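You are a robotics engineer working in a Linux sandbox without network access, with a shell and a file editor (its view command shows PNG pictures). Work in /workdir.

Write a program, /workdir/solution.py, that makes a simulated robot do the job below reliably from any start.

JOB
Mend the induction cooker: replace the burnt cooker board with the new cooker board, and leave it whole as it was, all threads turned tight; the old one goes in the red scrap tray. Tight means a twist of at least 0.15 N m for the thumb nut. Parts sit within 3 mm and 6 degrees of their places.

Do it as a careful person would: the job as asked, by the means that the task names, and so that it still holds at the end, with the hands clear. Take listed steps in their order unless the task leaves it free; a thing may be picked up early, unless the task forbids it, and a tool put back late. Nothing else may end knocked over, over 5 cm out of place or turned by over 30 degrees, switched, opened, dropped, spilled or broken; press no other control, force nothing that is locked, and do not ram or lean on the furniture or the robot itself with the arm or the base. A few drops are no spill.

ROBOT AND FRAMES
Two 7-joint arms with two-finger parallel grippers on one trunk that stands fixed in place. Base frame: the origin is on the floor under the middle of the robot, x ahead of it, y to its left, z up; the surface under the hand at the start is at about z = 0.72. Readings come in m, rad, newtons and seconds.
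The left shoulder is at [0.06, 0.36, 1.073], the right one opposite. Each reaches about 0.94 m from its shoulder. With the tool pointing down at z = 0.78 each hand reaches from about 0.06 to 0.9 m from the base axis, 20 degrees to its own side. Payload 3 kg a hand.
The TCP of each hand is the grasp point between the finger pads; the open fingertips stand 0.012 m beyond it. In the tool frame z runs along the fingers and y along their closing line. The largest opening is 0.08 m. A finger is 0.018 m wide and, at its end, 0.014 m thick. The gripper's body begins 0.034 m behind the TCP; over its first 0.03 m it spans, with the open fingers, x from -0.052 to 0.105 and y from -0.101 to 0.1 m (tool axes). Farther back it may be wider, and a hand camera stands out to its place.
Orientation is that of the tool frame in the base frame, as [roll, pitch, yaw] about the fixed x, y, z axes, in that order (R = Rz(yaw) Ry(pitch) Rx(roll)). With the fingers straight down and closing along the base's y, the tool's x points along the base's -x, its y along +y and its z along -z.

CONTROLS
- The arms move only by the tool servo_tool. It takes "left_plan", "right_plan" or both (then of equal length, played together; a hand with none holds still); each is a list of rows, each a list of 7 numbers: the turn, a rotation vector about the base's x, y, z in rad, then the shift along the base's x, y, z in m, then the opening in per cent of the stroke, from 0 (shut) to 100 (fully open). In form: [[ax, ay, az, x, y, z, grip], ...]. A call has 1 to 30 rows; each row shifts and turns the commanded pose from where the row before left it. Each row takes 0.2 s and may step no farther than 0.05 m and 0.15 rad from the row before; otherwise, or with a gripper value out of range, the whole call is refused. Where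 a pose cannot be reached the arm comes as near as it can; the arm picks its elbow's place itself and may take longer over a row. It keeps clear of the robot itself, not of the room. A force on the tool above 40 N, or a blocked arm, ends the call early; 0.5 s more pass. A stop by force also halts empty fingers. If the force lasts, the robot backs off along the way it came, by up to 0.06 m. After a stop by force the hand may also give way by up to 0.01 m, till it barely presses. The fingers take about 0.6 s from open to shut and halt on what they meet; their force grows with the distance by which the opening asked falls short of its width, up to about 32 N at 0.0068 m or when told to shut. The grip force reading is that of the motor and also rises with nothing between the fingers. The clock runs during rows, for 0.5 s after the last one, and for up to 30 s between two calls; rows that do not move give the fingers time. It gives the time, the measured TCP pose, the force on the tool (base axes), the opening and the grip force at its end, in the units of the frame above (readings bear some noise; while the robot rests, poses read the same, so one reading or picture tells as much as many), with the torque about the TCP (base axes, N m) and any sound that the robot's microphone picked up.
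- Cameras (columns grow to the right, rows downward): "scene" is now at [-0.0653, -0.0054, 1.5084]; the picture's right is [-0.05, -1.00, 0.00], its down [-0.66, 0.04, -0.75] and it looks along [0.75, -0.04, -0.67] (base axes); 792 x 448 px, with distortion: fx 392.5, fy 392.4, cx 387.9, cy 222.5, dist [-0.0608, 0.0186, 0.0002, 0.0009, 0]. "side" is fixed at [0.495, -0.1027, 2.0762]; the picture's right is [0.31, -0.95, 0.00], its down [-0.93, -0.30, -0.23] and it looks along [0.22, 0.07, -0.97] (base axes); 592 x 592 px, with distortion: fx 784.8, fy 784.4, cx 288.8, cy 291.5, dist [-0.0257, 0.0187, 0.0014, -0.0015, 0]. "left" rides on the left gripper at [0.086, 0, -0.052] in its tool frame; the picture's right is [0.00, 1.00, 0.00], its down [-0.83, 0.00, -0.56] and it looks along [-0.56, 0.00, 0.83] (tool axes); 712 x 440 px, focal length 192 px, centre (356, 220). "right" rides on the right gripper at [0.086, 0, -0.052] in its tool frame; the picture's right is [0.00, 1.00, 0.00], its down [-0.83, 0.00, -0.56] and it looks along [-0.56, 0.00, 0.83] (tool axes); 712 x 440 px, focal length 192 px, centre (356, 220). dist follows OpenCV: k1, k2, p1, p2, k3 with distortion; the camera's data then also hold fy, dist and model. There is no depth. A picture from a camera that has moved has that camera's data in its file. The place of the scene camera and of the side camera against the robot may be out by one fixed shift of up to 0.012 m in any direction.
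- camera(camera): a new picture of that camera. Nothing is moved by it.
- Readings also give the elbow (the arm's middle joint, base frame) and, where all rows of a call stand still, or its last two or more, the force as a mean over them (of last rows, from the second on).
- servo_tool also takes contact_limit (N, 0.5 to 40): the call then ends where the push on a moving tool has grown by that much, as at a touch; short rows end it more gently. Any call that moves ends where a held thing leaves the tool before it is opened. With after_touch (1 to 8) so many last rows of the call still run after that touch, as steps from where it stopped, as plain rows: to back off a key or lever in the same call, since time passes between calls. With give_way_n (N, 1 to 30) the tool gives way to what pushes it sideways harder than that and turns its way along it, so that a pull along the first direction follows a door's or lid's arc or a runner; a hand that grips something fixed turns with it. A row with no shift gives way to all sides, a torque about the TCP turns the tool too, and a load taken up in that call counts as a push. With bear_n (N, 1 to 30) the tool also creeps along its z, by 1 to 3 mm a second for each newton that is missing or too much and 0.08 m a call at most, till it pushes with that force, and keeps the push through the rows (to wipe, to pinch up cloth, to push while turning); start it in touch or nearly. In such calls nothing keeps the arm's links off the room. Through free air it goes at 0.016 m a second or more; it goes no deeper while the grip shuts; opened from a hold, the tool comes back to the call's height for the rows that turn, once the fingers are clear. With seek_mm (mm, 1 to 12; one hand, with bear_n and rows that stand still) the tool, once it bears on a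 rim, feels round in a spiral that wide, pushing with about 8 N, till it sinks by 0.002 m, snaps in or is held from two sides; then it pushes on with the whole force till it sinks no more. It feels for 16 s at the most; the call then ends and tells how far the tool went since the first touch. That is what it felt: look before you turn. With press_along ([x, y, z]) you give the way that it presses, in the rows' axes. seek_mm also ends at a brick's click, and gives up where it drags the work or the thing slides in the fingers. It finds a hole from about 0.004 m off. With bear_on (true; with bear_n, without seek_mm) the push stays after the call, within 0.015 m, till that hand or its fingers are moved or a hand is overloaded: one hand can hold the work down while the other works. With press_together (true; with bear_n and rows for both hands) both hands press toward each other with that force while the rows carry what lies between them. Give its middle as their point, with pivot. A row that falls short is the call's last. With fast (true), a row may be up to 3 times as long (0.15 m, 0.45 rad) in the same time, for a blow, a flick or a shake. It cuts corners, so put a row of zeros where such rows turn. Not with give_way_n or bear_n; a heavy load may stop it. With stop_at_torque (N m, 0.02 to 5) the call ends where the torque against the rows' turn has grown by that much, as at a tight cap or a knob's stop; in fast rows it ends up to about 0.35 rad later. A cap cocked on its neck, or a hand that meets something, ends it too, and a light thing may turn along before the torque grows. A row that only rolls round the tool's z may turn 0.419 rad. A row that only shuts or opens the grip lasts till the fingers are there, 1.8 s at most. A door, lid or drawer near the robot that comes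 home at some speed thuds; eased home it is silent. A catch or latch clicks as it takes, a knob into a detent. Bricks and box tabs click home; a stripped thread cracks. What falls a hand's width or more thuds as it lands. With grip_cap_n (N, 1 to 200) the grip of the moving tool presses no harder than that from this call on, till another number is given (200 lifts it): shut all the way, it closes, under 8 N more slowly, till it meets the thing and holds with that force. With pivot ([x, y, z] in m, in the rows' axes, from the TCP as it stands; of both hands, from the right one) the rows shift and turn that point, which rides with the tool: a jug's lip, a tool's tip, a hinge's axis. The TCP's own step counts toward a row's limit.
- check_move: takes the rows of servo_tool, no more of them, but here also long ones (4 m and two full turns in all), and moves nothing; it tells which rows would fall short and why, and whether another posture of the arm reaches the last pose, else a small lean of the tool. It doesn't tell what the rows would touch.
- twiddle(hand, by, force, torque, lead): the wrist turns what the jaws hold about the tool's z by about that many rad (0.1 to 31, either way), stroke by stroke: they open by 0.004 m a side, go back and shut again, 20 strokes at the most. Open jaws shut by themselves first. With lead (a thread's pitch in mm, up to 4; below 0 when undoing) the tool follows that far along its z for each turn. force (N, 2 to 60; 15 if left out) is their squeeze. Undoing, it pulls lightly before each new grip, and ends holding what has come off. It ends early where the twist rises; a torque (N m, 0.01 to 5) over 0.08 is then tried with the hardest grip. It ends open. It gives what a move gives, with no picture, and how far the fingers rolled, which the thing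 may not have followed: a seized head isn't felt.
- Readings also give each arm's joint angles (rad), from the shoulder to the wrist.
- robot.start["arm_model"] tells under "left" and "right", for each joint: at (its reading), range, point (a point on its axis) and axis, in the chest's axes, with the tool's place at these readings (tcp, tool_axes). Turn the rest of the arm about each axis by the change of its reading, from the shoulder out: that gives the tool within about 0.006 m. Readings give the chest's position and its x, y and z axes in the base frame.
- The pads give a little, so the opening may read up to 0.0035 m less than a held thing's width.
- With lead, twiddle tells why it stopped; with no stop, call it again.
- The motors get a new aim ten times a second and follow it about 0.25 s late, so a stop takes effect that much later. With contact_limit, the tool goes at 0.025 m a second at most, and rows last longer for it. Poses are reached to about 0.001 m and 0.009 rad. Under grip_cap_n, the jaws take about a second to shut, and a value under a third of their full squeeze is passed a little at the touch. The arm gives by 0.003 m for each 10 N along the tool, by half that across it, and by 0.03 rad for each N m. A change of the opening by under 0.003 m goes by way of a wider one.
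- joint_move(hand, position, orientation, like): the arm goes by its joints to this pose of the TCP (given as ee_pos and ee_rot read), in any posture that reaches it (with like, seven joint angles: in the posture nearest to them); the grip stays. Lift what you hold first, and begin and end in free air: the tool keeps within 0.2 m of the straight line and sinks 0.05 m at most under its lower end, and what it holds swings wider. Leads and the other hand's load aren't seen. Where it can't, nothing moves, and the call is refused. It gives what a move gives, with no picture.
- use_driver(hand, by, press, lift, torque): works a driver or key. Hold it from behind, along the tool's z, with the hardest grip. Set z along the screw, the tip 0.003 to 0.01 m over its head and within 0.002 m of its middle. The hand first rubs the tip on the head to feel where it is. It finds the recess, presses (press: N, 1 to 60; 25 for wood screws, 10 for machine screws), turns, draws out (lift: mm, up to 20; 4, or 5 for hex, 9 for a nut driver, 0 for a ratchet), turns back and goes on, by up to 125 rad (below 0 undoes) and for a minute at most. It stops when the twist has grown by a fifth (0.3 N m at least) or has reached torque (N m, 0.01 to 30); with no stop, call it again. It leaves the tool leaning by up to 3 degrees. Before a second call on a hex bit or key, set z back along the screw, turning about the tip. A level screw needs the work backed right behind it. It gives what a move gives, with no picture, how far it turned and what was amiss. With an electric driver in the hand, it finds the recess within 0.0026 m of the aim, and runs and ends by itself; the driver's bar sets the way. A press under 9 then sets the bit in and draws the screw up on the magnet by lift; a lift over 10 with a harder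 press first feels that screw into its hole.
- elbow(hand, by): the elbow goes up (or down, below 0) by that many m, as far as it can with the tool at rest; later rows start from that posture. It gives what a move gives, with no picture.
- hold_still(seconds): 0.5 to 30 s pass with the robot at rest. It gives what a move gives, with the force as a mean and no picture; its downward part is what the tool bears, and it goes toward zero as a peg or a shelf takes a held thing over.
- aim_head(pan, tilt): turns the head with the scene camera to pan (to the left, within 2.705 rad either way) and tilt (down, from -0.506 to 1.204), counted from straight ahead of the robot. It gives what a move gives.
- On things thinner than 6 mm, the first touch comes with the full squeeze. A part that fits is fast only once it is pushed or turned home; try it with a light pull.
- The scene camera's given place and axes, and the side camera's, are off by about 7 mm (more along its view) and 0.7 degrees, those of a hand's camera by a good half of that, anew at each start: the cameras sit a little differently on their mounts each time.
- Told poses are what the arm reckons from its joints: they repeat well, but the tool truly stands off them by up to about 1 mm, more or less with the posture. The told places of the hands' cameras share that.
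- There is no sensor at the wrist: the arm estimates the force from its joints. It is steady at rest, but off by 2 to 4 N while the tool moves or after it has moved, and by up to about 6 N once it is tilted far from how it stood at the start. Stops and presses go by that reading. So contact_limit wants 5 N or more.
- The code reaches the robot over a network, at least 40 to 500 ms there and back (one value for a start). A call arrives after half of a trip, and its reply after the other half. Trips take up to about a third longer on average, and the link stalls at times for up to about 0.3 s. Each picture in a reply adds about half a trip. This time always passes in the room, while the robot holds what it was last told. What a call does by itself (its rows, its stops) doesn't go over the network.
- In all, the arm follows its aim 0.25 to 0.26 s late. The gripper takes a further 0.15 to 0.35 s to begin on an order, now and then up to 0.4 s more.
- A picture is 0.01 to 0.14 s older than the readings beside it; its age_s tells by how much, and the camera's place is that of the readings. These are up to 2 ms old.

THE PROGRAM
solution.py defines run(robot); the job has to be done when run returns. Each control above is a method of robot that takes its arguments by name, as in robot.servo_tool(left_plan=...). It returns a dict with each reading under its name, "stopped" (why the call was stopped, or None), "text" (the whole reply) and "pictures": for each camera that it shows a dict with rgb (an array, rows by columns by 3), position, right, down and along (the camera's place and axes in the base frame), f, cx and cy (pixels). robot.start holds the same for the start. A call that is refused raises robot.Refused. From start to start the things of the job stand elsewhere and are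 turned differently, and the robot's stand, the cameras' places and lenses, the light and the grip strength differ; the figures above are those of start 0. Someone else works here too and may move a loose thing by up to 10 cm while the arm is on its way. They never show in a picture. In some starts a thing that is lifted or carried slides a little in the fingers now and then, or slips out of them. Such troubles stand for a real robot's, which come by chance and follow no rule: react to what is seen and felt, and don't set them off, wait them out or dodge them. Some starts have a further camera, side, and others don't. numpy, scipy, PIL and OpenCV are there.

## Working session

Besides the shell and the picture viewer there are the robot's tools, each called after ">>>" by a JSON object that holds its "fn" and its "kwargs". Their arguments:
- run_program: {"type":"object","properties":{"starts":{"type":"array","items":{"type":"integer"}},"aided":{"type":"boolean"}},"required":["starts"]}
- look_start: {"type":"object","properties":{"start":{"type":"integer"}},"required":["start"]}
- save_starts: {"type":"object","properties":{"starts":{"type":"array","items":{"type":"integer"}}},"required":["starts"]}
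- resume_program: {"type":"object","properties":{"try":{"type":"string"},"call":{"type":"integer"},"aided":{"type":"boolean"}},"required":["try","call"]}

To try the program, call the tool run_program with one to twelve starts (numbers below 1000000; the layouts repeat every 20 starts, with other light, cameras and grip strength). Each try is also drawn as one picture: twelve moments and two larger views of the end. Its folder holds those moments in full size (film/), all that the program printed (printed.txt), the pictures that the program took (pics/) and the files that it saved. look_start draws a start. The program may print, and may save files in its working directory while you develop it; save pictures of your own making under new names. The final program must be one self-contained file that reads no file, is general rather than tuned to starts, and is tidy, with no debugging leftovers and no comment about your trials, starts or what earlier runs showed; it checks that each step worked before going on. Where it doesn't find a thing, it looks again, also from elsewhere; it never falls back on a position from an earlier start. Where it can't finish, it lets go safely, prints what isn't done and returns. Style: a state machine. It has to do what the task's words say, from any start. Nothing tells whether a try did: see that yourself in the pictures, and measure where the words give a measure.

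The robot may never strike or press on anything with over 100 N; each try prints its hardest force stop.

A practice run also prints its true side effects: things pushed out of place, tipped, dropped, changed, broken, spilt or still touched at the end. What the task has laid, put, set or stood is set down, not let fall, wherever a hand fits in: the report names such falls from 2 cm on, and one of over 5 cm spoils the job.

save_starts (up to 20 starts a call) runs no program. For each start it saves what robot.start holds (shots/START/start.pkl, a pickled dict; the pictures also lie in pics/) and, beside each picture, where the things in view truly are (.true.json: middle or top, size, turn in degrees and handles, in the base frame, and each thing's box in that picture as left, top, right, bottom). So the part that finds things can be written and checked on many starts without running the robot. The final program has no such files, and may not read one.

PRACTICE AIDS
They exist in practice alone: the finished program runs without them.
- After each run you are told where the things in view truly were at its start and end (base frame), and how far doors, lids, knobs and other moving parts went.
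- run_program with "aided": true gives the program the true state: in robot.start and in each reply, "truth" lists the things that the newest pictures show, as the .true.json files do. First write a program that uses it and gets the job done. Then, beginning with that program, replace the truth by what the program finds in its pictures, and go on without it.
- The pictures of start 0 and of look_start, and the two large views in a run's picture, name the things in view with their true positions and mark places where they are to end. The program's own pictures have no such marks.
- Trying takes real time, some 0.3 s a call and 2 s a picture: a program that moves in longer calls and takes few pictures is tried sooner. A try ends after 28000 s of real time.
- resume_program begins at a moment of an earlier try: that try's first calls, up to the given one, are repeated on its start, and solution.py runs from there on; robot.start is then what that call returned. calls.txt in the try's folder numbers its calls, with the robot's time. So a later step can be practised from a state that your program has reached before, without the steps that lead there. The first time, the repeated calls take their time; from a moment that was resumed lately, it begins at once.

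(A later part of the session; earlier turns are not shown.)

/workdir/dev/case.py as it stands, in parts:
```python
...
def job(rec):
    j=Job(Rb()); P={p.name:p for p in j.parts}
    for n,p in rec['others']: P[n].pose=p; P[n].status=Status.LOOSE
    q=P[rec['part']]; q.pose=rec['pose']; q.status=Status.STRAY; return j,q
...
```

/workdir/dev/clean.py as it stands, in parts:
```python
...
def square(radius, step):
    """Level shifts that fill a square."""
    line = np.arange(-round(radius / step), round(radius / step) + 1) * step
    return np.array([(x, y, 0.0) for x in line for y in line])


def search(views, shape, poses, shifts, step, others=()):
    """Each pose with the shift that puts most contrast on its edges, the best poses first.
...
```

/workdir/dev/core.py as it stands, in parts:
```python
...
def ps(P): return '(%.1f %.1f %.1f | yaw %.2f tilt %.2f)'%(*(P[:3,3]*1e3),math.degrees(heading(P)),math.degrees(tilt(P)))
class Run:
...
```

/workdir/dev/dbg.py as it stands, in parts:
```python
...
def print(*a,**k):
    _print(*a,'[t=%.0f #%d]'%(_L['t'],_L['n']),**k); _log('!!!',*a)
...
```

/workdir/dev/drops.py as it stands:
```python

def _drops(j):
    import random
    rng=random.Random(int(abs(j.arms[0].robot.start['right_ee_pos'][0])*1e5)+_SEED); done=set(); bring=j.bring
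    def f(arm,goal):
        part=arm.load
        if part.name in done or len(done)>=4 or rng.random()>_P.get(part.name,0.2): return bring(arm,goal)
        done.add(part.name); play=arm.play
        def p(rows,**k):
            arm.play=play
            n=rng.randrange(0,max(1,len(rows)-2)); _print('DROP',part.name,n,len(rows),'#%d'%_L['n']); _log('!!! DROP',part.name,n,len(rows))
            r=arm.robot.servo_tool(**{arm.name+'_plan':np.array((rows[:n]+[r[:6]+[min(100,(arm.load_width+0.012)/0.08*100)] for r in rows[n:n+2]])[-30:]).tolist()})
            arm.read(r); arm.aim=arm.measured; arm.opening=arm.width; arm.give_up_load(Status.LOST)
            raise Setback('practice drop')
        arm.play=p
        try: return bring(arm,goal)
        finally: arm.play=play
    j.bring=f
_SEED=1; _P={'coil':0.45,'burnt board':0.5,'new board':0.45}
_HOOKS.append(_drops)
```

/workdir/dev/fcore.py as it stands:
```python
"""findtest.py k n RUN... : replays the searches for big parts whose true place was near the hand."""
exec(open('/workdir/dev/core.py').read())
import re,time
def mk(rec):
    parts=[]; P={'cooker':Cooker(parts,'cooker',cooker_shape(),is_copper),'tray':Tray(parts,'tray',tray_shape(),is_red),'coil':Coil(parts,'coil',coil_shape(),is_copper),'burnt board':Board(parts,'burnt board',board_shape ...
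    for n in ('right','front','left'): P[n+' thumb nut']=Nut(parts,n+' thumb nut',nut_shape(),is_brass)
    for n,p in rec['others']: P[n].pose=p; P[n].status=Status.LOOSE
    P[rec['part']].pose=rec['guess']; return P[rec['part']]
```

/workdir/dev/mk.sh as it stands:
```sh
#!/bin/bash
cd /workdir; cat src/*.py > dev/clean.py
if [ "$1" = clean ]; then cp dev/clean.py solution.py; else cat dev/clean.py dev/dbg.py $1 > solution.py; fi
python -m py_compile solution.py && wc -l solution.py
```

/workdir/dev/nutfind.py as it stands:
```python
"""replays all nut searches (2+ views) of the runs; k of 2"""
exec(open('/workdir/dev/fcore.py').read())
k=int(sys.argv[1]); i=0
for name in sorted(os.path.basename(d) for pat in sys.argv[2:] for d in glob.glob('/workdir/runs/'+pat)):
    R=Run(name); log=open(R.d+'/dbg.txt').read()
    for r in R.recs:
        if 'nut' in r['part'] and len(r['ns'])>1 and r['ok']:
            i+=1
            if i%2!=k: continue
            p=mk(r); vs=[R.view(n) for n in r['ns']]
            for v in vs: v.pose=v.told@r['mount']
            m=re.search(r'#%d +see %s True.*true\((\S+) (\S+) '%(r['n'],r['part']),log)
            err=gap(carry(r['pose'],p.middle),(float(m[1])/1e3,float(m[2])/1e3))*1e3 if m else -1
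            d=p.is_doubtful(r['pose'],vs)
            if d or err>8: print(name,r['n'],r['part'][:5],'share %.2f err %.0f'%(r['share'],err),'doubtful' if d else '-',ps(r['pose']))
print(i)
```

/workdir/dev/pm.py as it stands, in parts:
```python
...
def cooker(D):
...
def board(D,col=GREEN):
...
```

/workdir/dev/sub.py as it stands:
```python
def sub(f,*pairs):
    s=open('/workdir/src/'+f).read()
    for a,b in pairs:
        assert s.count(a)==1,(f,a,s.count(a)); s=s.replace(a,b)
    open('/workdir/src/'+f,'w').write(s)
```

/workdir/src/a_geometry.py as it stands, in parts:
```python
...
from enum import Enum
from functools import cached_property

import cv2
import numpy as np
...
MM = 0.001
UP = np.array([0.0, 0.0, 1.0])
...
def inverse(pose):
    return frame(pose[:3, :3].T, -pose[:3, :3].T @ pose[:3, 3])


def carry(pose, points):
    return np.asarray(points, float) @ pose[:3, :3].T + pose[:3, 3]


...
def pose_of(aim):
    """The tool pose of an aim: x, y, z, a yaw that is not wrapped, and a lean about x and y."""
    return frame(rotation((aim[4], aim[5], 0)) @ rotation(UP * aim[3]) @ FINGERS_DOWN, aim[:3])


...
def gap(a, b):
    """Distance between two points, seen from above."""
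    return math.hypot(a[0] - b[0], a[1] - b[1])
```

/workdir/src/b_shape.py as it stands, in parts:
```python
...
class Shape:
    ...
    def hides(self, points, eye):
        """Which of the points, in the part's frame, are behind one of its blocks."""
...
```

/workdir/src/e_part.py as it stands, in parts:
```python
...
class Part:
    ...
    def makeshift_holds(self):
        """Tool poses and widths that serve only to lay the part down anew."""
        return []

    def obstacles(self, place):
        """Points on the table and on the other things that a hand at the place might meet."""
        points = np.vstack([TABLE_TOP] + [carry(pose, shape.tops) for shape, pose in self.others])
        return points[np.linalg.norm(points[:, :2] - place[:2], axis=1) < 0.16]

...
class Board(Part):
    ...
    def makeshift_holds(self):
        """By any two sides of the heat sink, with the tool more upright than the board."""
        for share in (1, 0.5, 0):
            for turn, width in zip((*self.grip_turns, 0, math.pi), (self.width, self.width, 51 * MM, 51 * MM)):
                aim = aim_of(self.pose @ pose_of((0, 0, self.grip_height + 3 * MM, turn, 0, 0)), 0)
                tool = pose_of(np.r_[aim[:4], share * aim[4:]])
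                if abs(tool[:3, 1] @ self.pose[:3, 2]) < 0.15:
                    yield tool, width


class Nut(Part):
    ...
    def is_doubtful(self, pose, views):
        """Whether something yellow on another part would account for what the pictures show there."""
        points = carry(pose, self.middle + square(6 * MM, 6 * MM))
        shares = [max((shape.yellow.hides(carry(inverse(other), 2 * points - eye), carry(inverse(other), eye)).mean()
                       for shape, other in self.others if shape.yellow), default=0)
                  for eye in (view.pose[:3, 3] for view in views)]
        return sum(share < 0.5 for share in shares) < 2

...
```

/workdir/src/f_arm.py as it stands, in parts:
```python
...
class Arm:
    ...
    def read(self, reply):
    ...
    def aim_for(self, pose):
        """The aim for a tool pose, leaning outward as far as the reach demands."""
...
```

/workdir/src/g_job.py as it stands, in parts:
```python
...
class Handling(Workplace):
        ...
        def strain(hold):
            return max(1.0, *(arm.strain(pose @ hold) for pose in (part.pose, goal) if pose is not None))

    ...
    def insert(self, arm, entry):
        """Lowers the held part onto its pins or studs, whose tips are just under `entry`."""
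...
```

View /workdir/pics/fp.png

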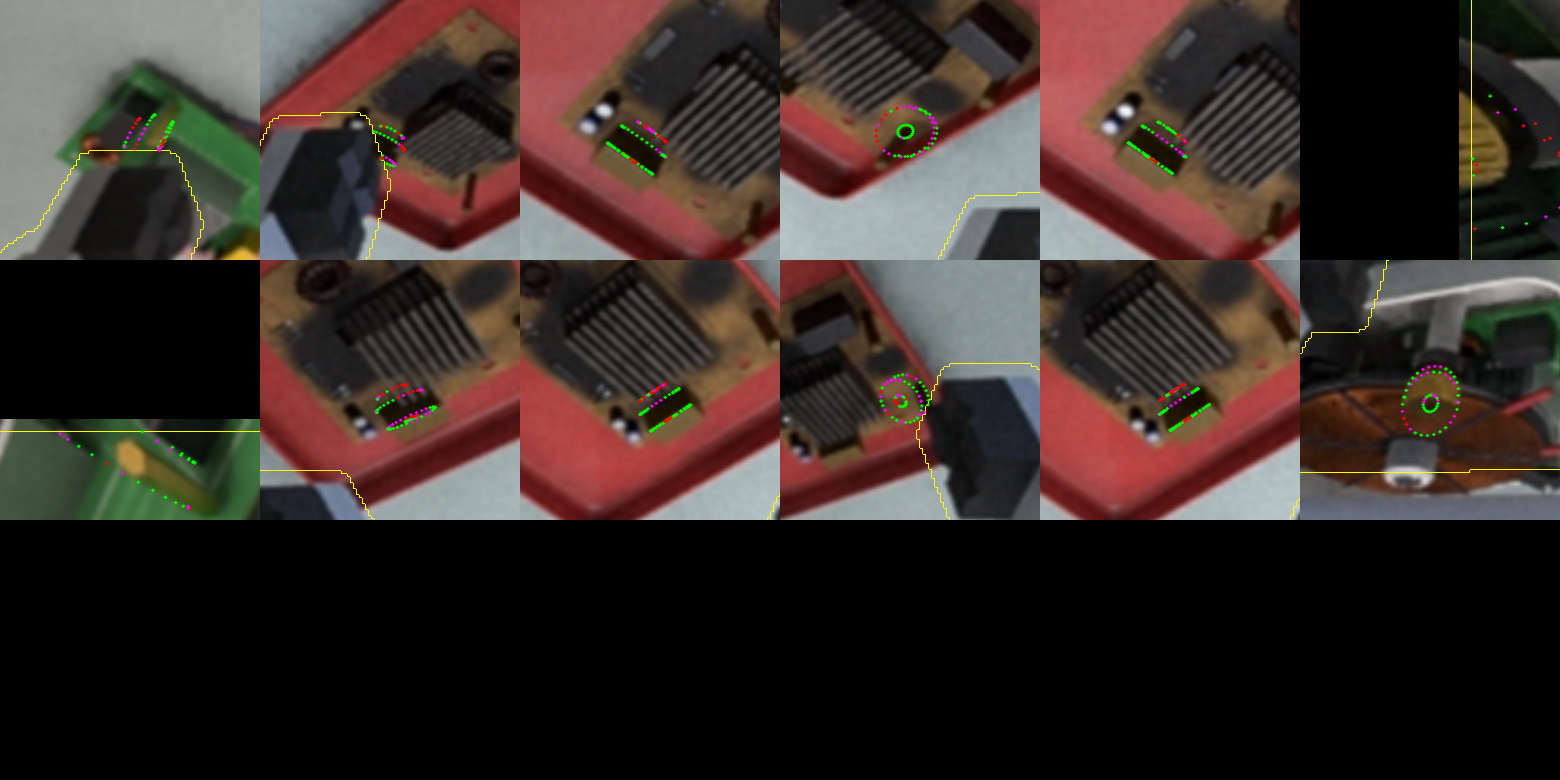

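```bash
cd /workdir && cat > dev/nutfind2.py <<'E'
exec(open('/workdir/dev/fcore.py').read())
for name in sorted(os.path.basename(d) for pat in sys.argv[1:] for d in glob.glob('/workdir/runs/'+pat)):
    try: R=Run(name)
    except Exception: continue
    log=open(R.d+'/dbg.txt').read()
    for r in R.recs:
        if 'nut' in r['part'] and len(r['ns'])>1 and r['ok']:
            m=re.search(r'#%d +see %s True.*true\((\S+) (\S+) '%(r['n'],r['part']),log)
            mid=carry(r['pose'],UP*0.01)
            err=gap(mid,(float(m[1])/1e3,float(m[2])/1e3))*1e3 if m else -1
            nb=min([gap(mid,v[:3,3]) for k,v in r['others'] if 'board' in k] or [9])
            nn=min([gap(mid,v[:3,3]) for k,v in r['others'] if 'nut' in k] or [9])
            far=gap(mid,r['guess'][:3,3])
            if nb<0.09 or err>8 or far>0.12: print(name,r['n'],r['part'][:5],'share %.2f err %3.0f board %3.0f nut %3.0f far %3.0f'%(r['share'],err,nb*1e3,nn*1e3,far*1e3),ps(r['pose']))
E
OMP_NUM_THREADS=1 python dev/nutfind2.py '026*' '024*' '023*' '022*' '021*' | cut -c1-150
```

```text
022_start70 218 left  share 0.57 err   5 board  88 nut 255 far  86 (718.5 93.2 732.1 | yaw -149.02 tilt 56.81)
022_start70 234 left  share 0.65 err 190 board  47 nut 191 far 367 (823.9 -261.0 724.4 | yaw 51.52 tilt 25.82)
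022_start70 424 left  share 0.67 err   4 board  86 nut 256 far 366 (715.4 88.7 743.7 | yaw 39.86 tilt 179.07)
022_start70 448 left  share 0.70 err   3 board  86 nut 255 far   2 (711.7 90.2 745.0 | yaw -37.03 tilt 160.21)
022_start70 452 left  share 0.57 err   3 board  84 nut 255 far   6 (716.6 91.1 725.6 | yaw -102.20 tilt 22.70)
022_start70 479 left  share 0.63 err   4 board  86 nut 255 far   5 (711.1 90.9 745.6 | yaw -47.40 tilt 159.80)
022_start70 503 left  share 0.68 err   4 board  86 nut 256 far   4 (711.9 91.6 745.9 | yaw -57.18 tilt 159.48)
022_start70 510 left  share 0.58 err   3 board  85 nut 255 far   6 (716.5 91.7 725.6 | yaw -102.25 tilt 24.74)
022_start70 541 left  share 0.80 err   1 board  83 nut 254 far   6 (715.4 85.8 742.2 | yaw -107.50 tilt 179.32)
022_start79 206 left  share 0.87 err   0 board  80 nut 320 far   1 (736.2 88.1 770.1 | yaw 0.00 tilt 0.00)
026_start82 104 right share 0.87 err   2 board  89 nut 166 far   6 (690.6 -126.6 719.6 | yaw 0.00 tilt 0.00)
026_start87 118 right share 0.64 err 261 board  55 nut 382 far 219 (741.3 -423.1 750.5 | yaw 67.78 tilt 86.20)
026_start87 671 right share 0.61 err 194 board  46 nut 193 far 588 (771.4 168.2 729.5 | yaw -52.22 tilt 28.96)
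026_start87 722 right share 0.55 err 197 board  41 nut 196 far   1 (767.0 175.0 738.9 | yaw -57.72 tilt 50.36)
026_start87 763 right share 0.62 err 195 board  45 nut 194 far  13 (770.9 171.4 732.8 | yaw -57.85 tilt 51.01)
026_start87 806 right share 0.76 err 214 board  35 nut 213 far  18 (781.6 186.9 736.3 | yaw -57.81 tilt 50.81)
026_start87 849 right share 0.65 err 218 board  51 nut 218 far  25 (799.4 181.6 728.3 | yaw -57.93 tilt 49.62)
026_start87 940 right share 0.60 err 281 board  69 nut 280 far  58 (837.4 228.7 739.5 | yaw 151.08 tilt 49.88)
026_start87 999 right share 0.57 err 281 board  69 nut 280 far   7 (837.8 228.2 739.0 | yaw 150.68 tilt 49.69)
026_start87 1041 right share 0.70 err 218 board  52 nut 217 far  64 (799.9 180.3 726.7 | yaw -57.98 tilt 49.64)
026_start87 1066 right share 0.57 err 216 board  70 nut 215 far  25 (813.2 169.6 730.4 | yaw -58.18 tilt 58.29)
026_start87 1080 right share 0.62 err  20 board  95 nut  20 far 199 (691.0 2.7 777.2 | yaw 59.84 tilt 53.98)
026_start87 1113 right share 0.64 err 222 board  80 nut 221 far 210 (833.8 154.3 733.1 | yaw 131.72 tilt 129.83)
026_start87 1149 right share 0.64 err 222 board  75 nut 222 far  12 (830.1 157.7 738.2 | yaw 130.23 tilt 129.77)
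026_start87 1190 right share 0.64 err 222 board  80 nut 221 far   3 (833.3 154.5 733.4 | yaw 130.97 tilt 129.51)
026_start87 1239 right share 0.62 err 221 board  77 nut 221 far   4 (830.7 155.9 736.9 | yaw 131.30 tilt 129.69)
026_start87 1286 right share 0.61 err 224 board  83 nut 223 far   7 (837.0 154.3 746.7 | yaw 120.53 tilt 132.44)
026_start87 1636 right share 0.66 err 218 board  80 nut 217 far  11 (830.8 151.1 733.2 | yaw 130.12 tilt 128.89)
```

```bash
cd /workdir && cat > dev/e6.py <<'E'
import sys; sys.path.insert(0,'/workdir/dev')
from sub import sub
sub('e_part.py',('''        """Whether something yellow on another part would account for what the pictures show there."""
        points = carry(pose, self.middle + square(6 * MM, 6 * MM))
''','''        """True on another part far from the last place, and where something yellow would look the same."""
        points = carry(pose, self.middle + square(6 * MM, 6 * MM))
        if gap(pose[:3, 3], self.place) > 0.12:
            if any(shape.hides(carry(inverse(other), points), -UP).any() for shape, other in self.others):
                return True
'''))
E
cat dev/sub.py; python dev/e6.py; (OMP_NUM_THREADS=1 python dev/nutfind.py 0 '026*' '024*' '023*' '022*' '021*' > /tmp/n0 & OMP_NUM_THREADS=1 python dev/nutfind.py 1 '026*' '024*' '023*' '022*' '021*' > /tmp/n1; wait); sort /tmp/n0 /tmp/n1 | cut -c1-120
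```

```text
def sub(f,*pairs):
    s=open('/workdir/src/'+f).read()
    for a,b in pairs:
        assert s.count(a)==1,(f,a,s.count(a)); s=s.replace(a,b)
    open('/workdir/src/'+f,'w').write(s)
022_start70 234 left  share 0.65 err 190 doubtful (823.9 -261.0 724.4 | yaw 51.52 tilt 25.82)
022_start70 424 left  share 0.67 err 4 doubtful (715.4 88.7 743.7 | yaw 39.86 tilt 179.07)
026_start87 1041 right share 0.70 err 218 - (799.9 180.3 726.7 | yaw -57.98 tilt 49.64)
026_start87 1066 right share 0.57 err 216 - (813.2 169.6 730.4 | yaw -58.18 tilt 58.29)
026_start87 1080 right share 0.62 err 20 doubtful (691.0 2.7 777.2 | yaw 59.84 tilt 53.98)
026_start87 1113 right share 0.64 err 222 - (833.8 154.3 733.1 | yaw 131.72 tilt 129.83)
026_start87 1149 right share 0.64 err 222 - (830.1 157.7 738.2 | yaw 130.23 tilt 129.77)
026_start87 118 right share 0.64 err 261 doubtful (741.3 -423.1 750.5 | yaw 67.78 tilt 86.20)
026_start87 1190 right share 0.64 err 222 - (833.3 154.5 733.4 | yaw 130.97 tilt 129.51)
026_start87 1239 right share 0.62 err 221 - (830.7 155.9 736.9 | yaw 131.30 tilt 129.69)
026_start87 1286 right share 0.61 err 224 - (837.0 154.3 746.7 | yaw 120.53 tilt 132.44)
026_start87 1636 right share 0.66 err 218 - (830.8 151.1 733.2 | yaw 130.12 tilt 128.89)
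026_start87 671 right share 0.61 err 194 doubtful (771.4 168.2 729.5 | yaw -52.22 tilt 28.96)
026_start87 722 right share 0.55 err 197 doubtful (767.0 175.0 738.9 | yaw -57.72 tilt 50.36)
026_start87 763 right share 0.62 err 195 doubtful (770.9 171.4 732.8 | yaw -57.85 tilt 51.01)
026_start87 806 right share 0.76 err 214 doubtful (781.6 186.9 736.3 | yaw -57.81 tilt 50.81)
026_start87 849 right share 0.65 err 218 - (799.4 181.6 728.3 | yaw -57.93 tilt 49.62)
026_start87 940 right share 0.60 err 281 - (837.4 228.7 739.5 | yaw 151.08 tilt 49.88)
026_start87 999 right share 0.57 err 281 - (837.8 228.2 739.0 | yaw 150.68 tilt 49.69)
162
162
```

```bash
cd /workdir && cat dev/case.py; grep -n "burnt" runs/026_start82/dbg.txt | cut -c1-170 | sed -n 1,40p
```

```text
exec(open('/workdir/dev/fcore.py').read())
class Rb:
    Refused=Exception
    start=pickle.load(open('/workdir/shots/0/start.pkl','rb'))
def job(rec):
    j=Job(Rb()); P={p.name:p for p in j.parts}
    for n,p in rec['others']: P[n].pose=p; P[n].status=Status.LOOSE
    q=P[rec['part']]; q.pose=rec['pose']; q.status=Status.STRAY; return j,q
if __name__=='__main__':
  for run,n in (('026_start82',264),('026_start82',276),('026_start91',265)):
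    j,q=job(Run(run).rec(n,'burnt board')); g=j.grip_for(j.arms[1],q); print(run,n,g and (aim_of(g[0],0).round(3),g[1:]))
378: 442.4 #228 ===== SCRAP burnt board | LOO LOO LOO MOU LOO LOO LOO LOO drawn 68
382: 445.2 #230 > locate left burnt board
384: 448.4 #232   see burnt board True (743.6 8.0 729.7 y-0.4 t0.6) 0.77/0.50 [232] true(745 8 730 y0 t0)
386: 448.4 #232 > grip_for left burnt board
388: 448.4 #232 > pick left burnt board
390: 452.5 #234   see burnt board True (743.6 7.9 730.8 y-0.5 t0.1) 0.71/0.50 [234] true(745 8 730 y0 t0)
395: 459.8 #239   see burnt board True (744.3 8.7 747.1 y-0.3 t0.3) 0.55/0.42 [239] true(745 8 745 y0 t0)
396: 459.8 #239 !!! DROP burnt board 7 23
398: 463.2 #240 !!! While trying to put the burnt board in the tray: practice drop
407: 465.7 #242 ===== FIND burnt board | LOO LOO LOO LOS LOO LOO LOO LOO drawn 68
408: 465.7 #242 > locate left burnt board
410: 466.9 #244   see burnt board False (887.6 86.0 720.5 y-154.9 t4.4) 0.34/0.72 [244] true(870 97 720 y19 t18)
412: 472.1 #246   see burnt board False (864.8 95.7 735.7 y18.8 t17.8) 0.48/0.50 [244, 246] true(870 97 720 y19 t18)
414: 488.9 #248   see burnt board False (865.0 95.7 735.2 y18.6 t17.7) 0.43/0.50 [244, 246, 248] true(870 97 720 y19 t18)
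416: 518.6 #250   see burnt board False (862.4 97.9 725.3 y14.9 t6.0) 0.36/0.72 [250] true(870 97 720 y19 t18)
418: 525.1 #252   see burnt board True (863.4 94.9 735.3 y18.8 t16.9) 0.54/0.50 [250, 252] true(870 97 720 y19 t18)
419: 525.1 #252 ===== SCRAP burnt board | LOO LOO LOO STR LOO LOO LOO LOO drawn 68
423: 544.2 #254 > locate left burnt board
425: 546.1 #256   see burnt board False (862.9 94.4 736.1 y19.7 t16.9) 0.35/0.50 [256] true(870 97 720 y19 t18)
426: 546.1 #256   see burnt board False (871.8 92.7 721.8 y30.9 t8.2) 0.30/0.72 [256] true(870 97 720 y19 t18)
428: 552.6 #258   see burnt board False (617.0 56.6 722.7 y179.7 t12.7) 0.47/0.50 [256, 258] true(870 97 720 y19 t18)
430: 569.9 #260   see burnt board False (864.7 95.8 735.1 y18.7 t17.9) 0.45/0.50 [256, 258, 260] true(870 97 720 y19 t18)
432: 598.5 #262   see burnt board False (875.8 103.2 718.0 y12.7 t5.3) 0.40/0.72 [262] true(870 97 720 y19 t18)
434: 605.8 #264   see burnt board True (862.5 94.8 735.8 y18.8 t17.0) 0.54/0.50 [262, 264] true(870 97 720 y19 t18)
435: 605.8 #264 > grip_for left burnt board
437: 605.8 #264 > pick left burnt board
439: 623.9 #266   see burnt board True (864.7 97.0 735.2 y18.6 t17.6) 0.61/0.50 [266] true(870 97 720 y19 t18)
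442: 627.9 #268 !!! While trying to put the burnt board in the tray: the left arm fell short of its aim
451: 631.3 #270 ===== SCRAP burnt board | LOO LOO LOO STR LOO LOO LOO LOO drawn 68
455: 634.1 #272 > locate left burnt board
457: 636.7 #274   see burnt board False (877.0 97.7 722.1 y14.2 t13.0) 0.43/0.50 [274] true(868 96 720 y16 t0)
458: 636.7 #274   see burnt board True (866.9 94.9 720.3 y15.8 t0.2) 0.79/0.72 [274] true(868 96 720 y16 t0)
459: 636.7 #274 > grip_for left burnt board
460: 636.7 #274 > pick left burnt board
461: 636.7 #274 !!! While trying to put the burnt board in the tray: the burnt board lies where the fingers cannot get at it
468: 636.7 #274 ===== FIND burnt board | LOO LOO LOO LOS LOO LOO LOO LOO drawn 68
469: 636.7 #274 > locate left burnt board
471: 640.1 #276   see burnt board True (867.0 95.3 719.6 y15.8 t0.3) 0.77/0.72 [276] true(868 96 720 y16 t0)
472: 640.1 #276 ===== SCRAP burnt board | LOO LOO LOO STR LOO LOO LOO LOO drawn 68
476: 643.1 #278 > locate left burnt board
```

View /workdir/runs/026_start82/film.png

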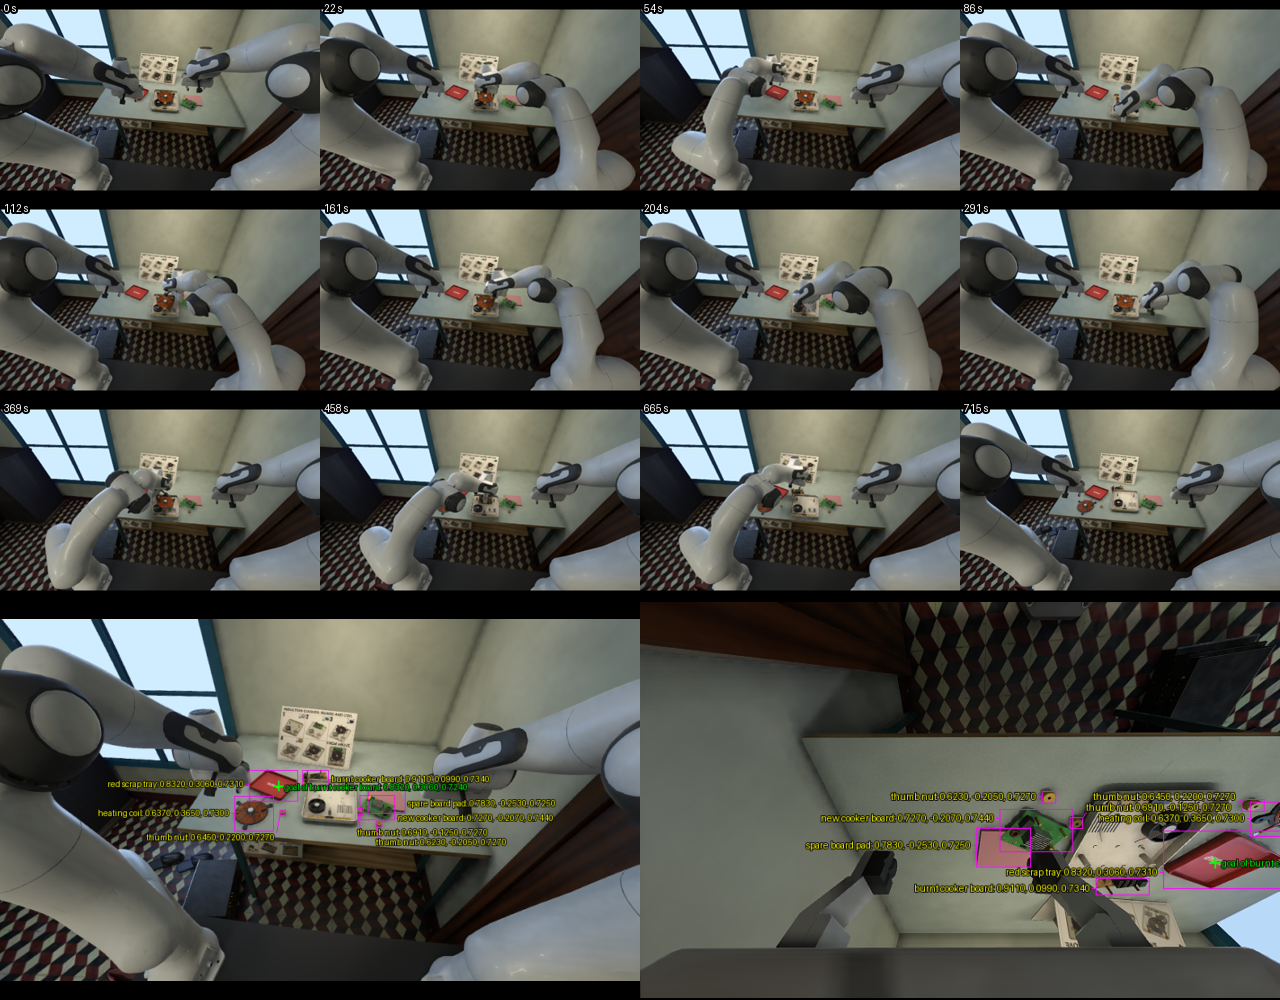

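```bash
cd /workdir && cat > dev/e7.py <<'E'
import sys; sys.path.insert(0,'/workdir/dev')
from sub import sub
sub('e_part.py',('''        """By any two sides of the heat sink, with the tool more upright than the board."""
        for share in (1, 0.5, 0):
''','''        """By any two sides of the heat sink, higher up, and with the tool more upright than the board."""
        for higher, share in product((3 * MM, 7 * MM), (1, 0.5, 0)):
'''),("self.grip_height + 3 * MM, turn","self.grip_height + higher, turn"))
sub('a_geometry.py',("from functools import cached_property\n","from functools import cached_property\nfrom itertools import product\n"))
E
python dev/e7.py; python dev/case.py
```

```text
026_start82 264 (array([ 0.868,  0.097,  0.755, -1.242, -0.264, -0.222]), (0.04, 0.054))
026_start82 276 None
026_start91 265 (array([ 0.763,  0.175,  0.759, -1.548,  0.212, -0.092]), (0.051000000000000004, 0.06))
```

```bash
cd /workdir && cat > dev/tmp.py <<'E'
exec(open('/workdir/dev/case.py').read().split("if __name__")[0])
j,q=job(Run('026_start82').rec(276,'burnt board')); arm=j.arms[1]; ob=q.obstacles(q.place); print(ps(j.cooker.pose),ps(q.pose),ps(j.tray.pose))
for tool,w in q.makeshift_holds():
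    t=pose_of(arm.aim_for(tool)); x,y,z=carry(inverse(t),ob).T/MM; op=min(w+.007,.06)
    f=(np.abs(x) < 10.5) & (np.abs(y) > w / 2 / MM)&(z < np.interp(np.abs(y) - op / 2 / MM, (15.5, 16, 32, 33), (13, -4, -26, -1000)))
    b=(x > -53) & (x < 106) & (np.abs(y) < 102) & (z < -33)
    print(arm.aim_for(tool).round(3),round(arm.strain(tool),2),f.sum(),b.sum(),z[b].min() if b.any() else '')
E
python dev/tmp.py | awk '!s[$0]++'
```

```text
(673.1 9.2 720.1 | yaw -0.27 tilt 0.00) (867.0 95.3 719.6 | yaw 15.81 tilt 0.32) (831.3 306.3 719.7 | yaw -23.37 tilt 0.26)
[ 0.867  0.095  0.743  1.847 -0.095 -0.275] 2.41 0 6 -36.22884140789051
[ 0.867  0.095  0.743 -1.295 -0.095 -0.275] 0.73 0 23 -42.070231359893405
[ 0.867  0.095  0.743  0.276 -0.095 -0.275] 0.84 0 27 -43.68655761440443
[ 0.867  0.095  0.743 -2.866 -0.095 -0.275] 2.3 0 0 
[ 0.867  0.095  0.743  1.847 -0.093 -0.276] 2.41 0 6 -36.231480448872645
[ 0.867  0.095  0.743 -1.295 -0.093 -0.276] 0.73 0 23 -42.08248813325327
[ 0.867  0.095  0.743  0.276 -0.093 -0.276] 0.84 0 27 -43.70272403840863
[ 0.867  0.095  0.743 -2.866 -0.093 -0.276] 2.3 0 0 
[ 0.867  0.095  0.743  1.847 -0.091 -0.276] 2.41 0 5 -35.42196912424295
[ 0.867  0.095  0.743 -1.295 -0.091 -0.276] 0.73 0 23 -42.09465687023739
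[ 0.867  0.095  0.743  0.276 -0.091 -0.276] 0.84 0 27 -43.71879988797611
[ 0.867  0.095  0.743 -2.866 -0.091 -0.276] 2.3 0 0 
[ 0.867  0.095  0.747  1.847 -0.095 -0.275] 2.41 0 0 
[ 0.867  0.095  0.747 -1.295 -0.095 -0.275] 0.73 0 14 -38.250226245279016
[ 0.867  0.095  0.747  0.276 -0.095 -0.275] 0.84 0 16 -39.05858181096061
[ 0.867  0.095  0.747 -2.866 -0.095 -0.275] 2.3 0 0 
[ 0.867  0.095  0.747  1.847 -0.093 -0.276] 2.41 0 0 
[ 0.867  0.095  0.747 -1.295 -0.093 -0.276] 0.73 0 14 -38.262486642808454
[ 0.867  0.095  0.747  0.276 -0.093 -0.276] 0.84 0 16 -39.0727968662215
[ 0.867  0.095  0.747 -2.866 -0.093 -0.276] 2.3 0 0 
[ 0.867  0.095  0.747  1.847 -0.091 -0.276] 2.41 0 0 
[ 0.867  0.095  0.747 -1.295 -0.091 -0.276] 0.73 0 14 -38.274677505397094
[ 0.867  0.095  0.747  0.276 -0.091 -0.276] 0.84 0 16 -39.08694111724525
[ 0.867  0.095  0.747 -2.866 -0.091 -0.276] 2.3 0 0 
```

```bash
cd /workdir && sed -i 's/_SEED=1;/_SEED=2;/' dev/drops.py && dev/mk.sh dev/drops.py
```

```text
1788 solution.py
```

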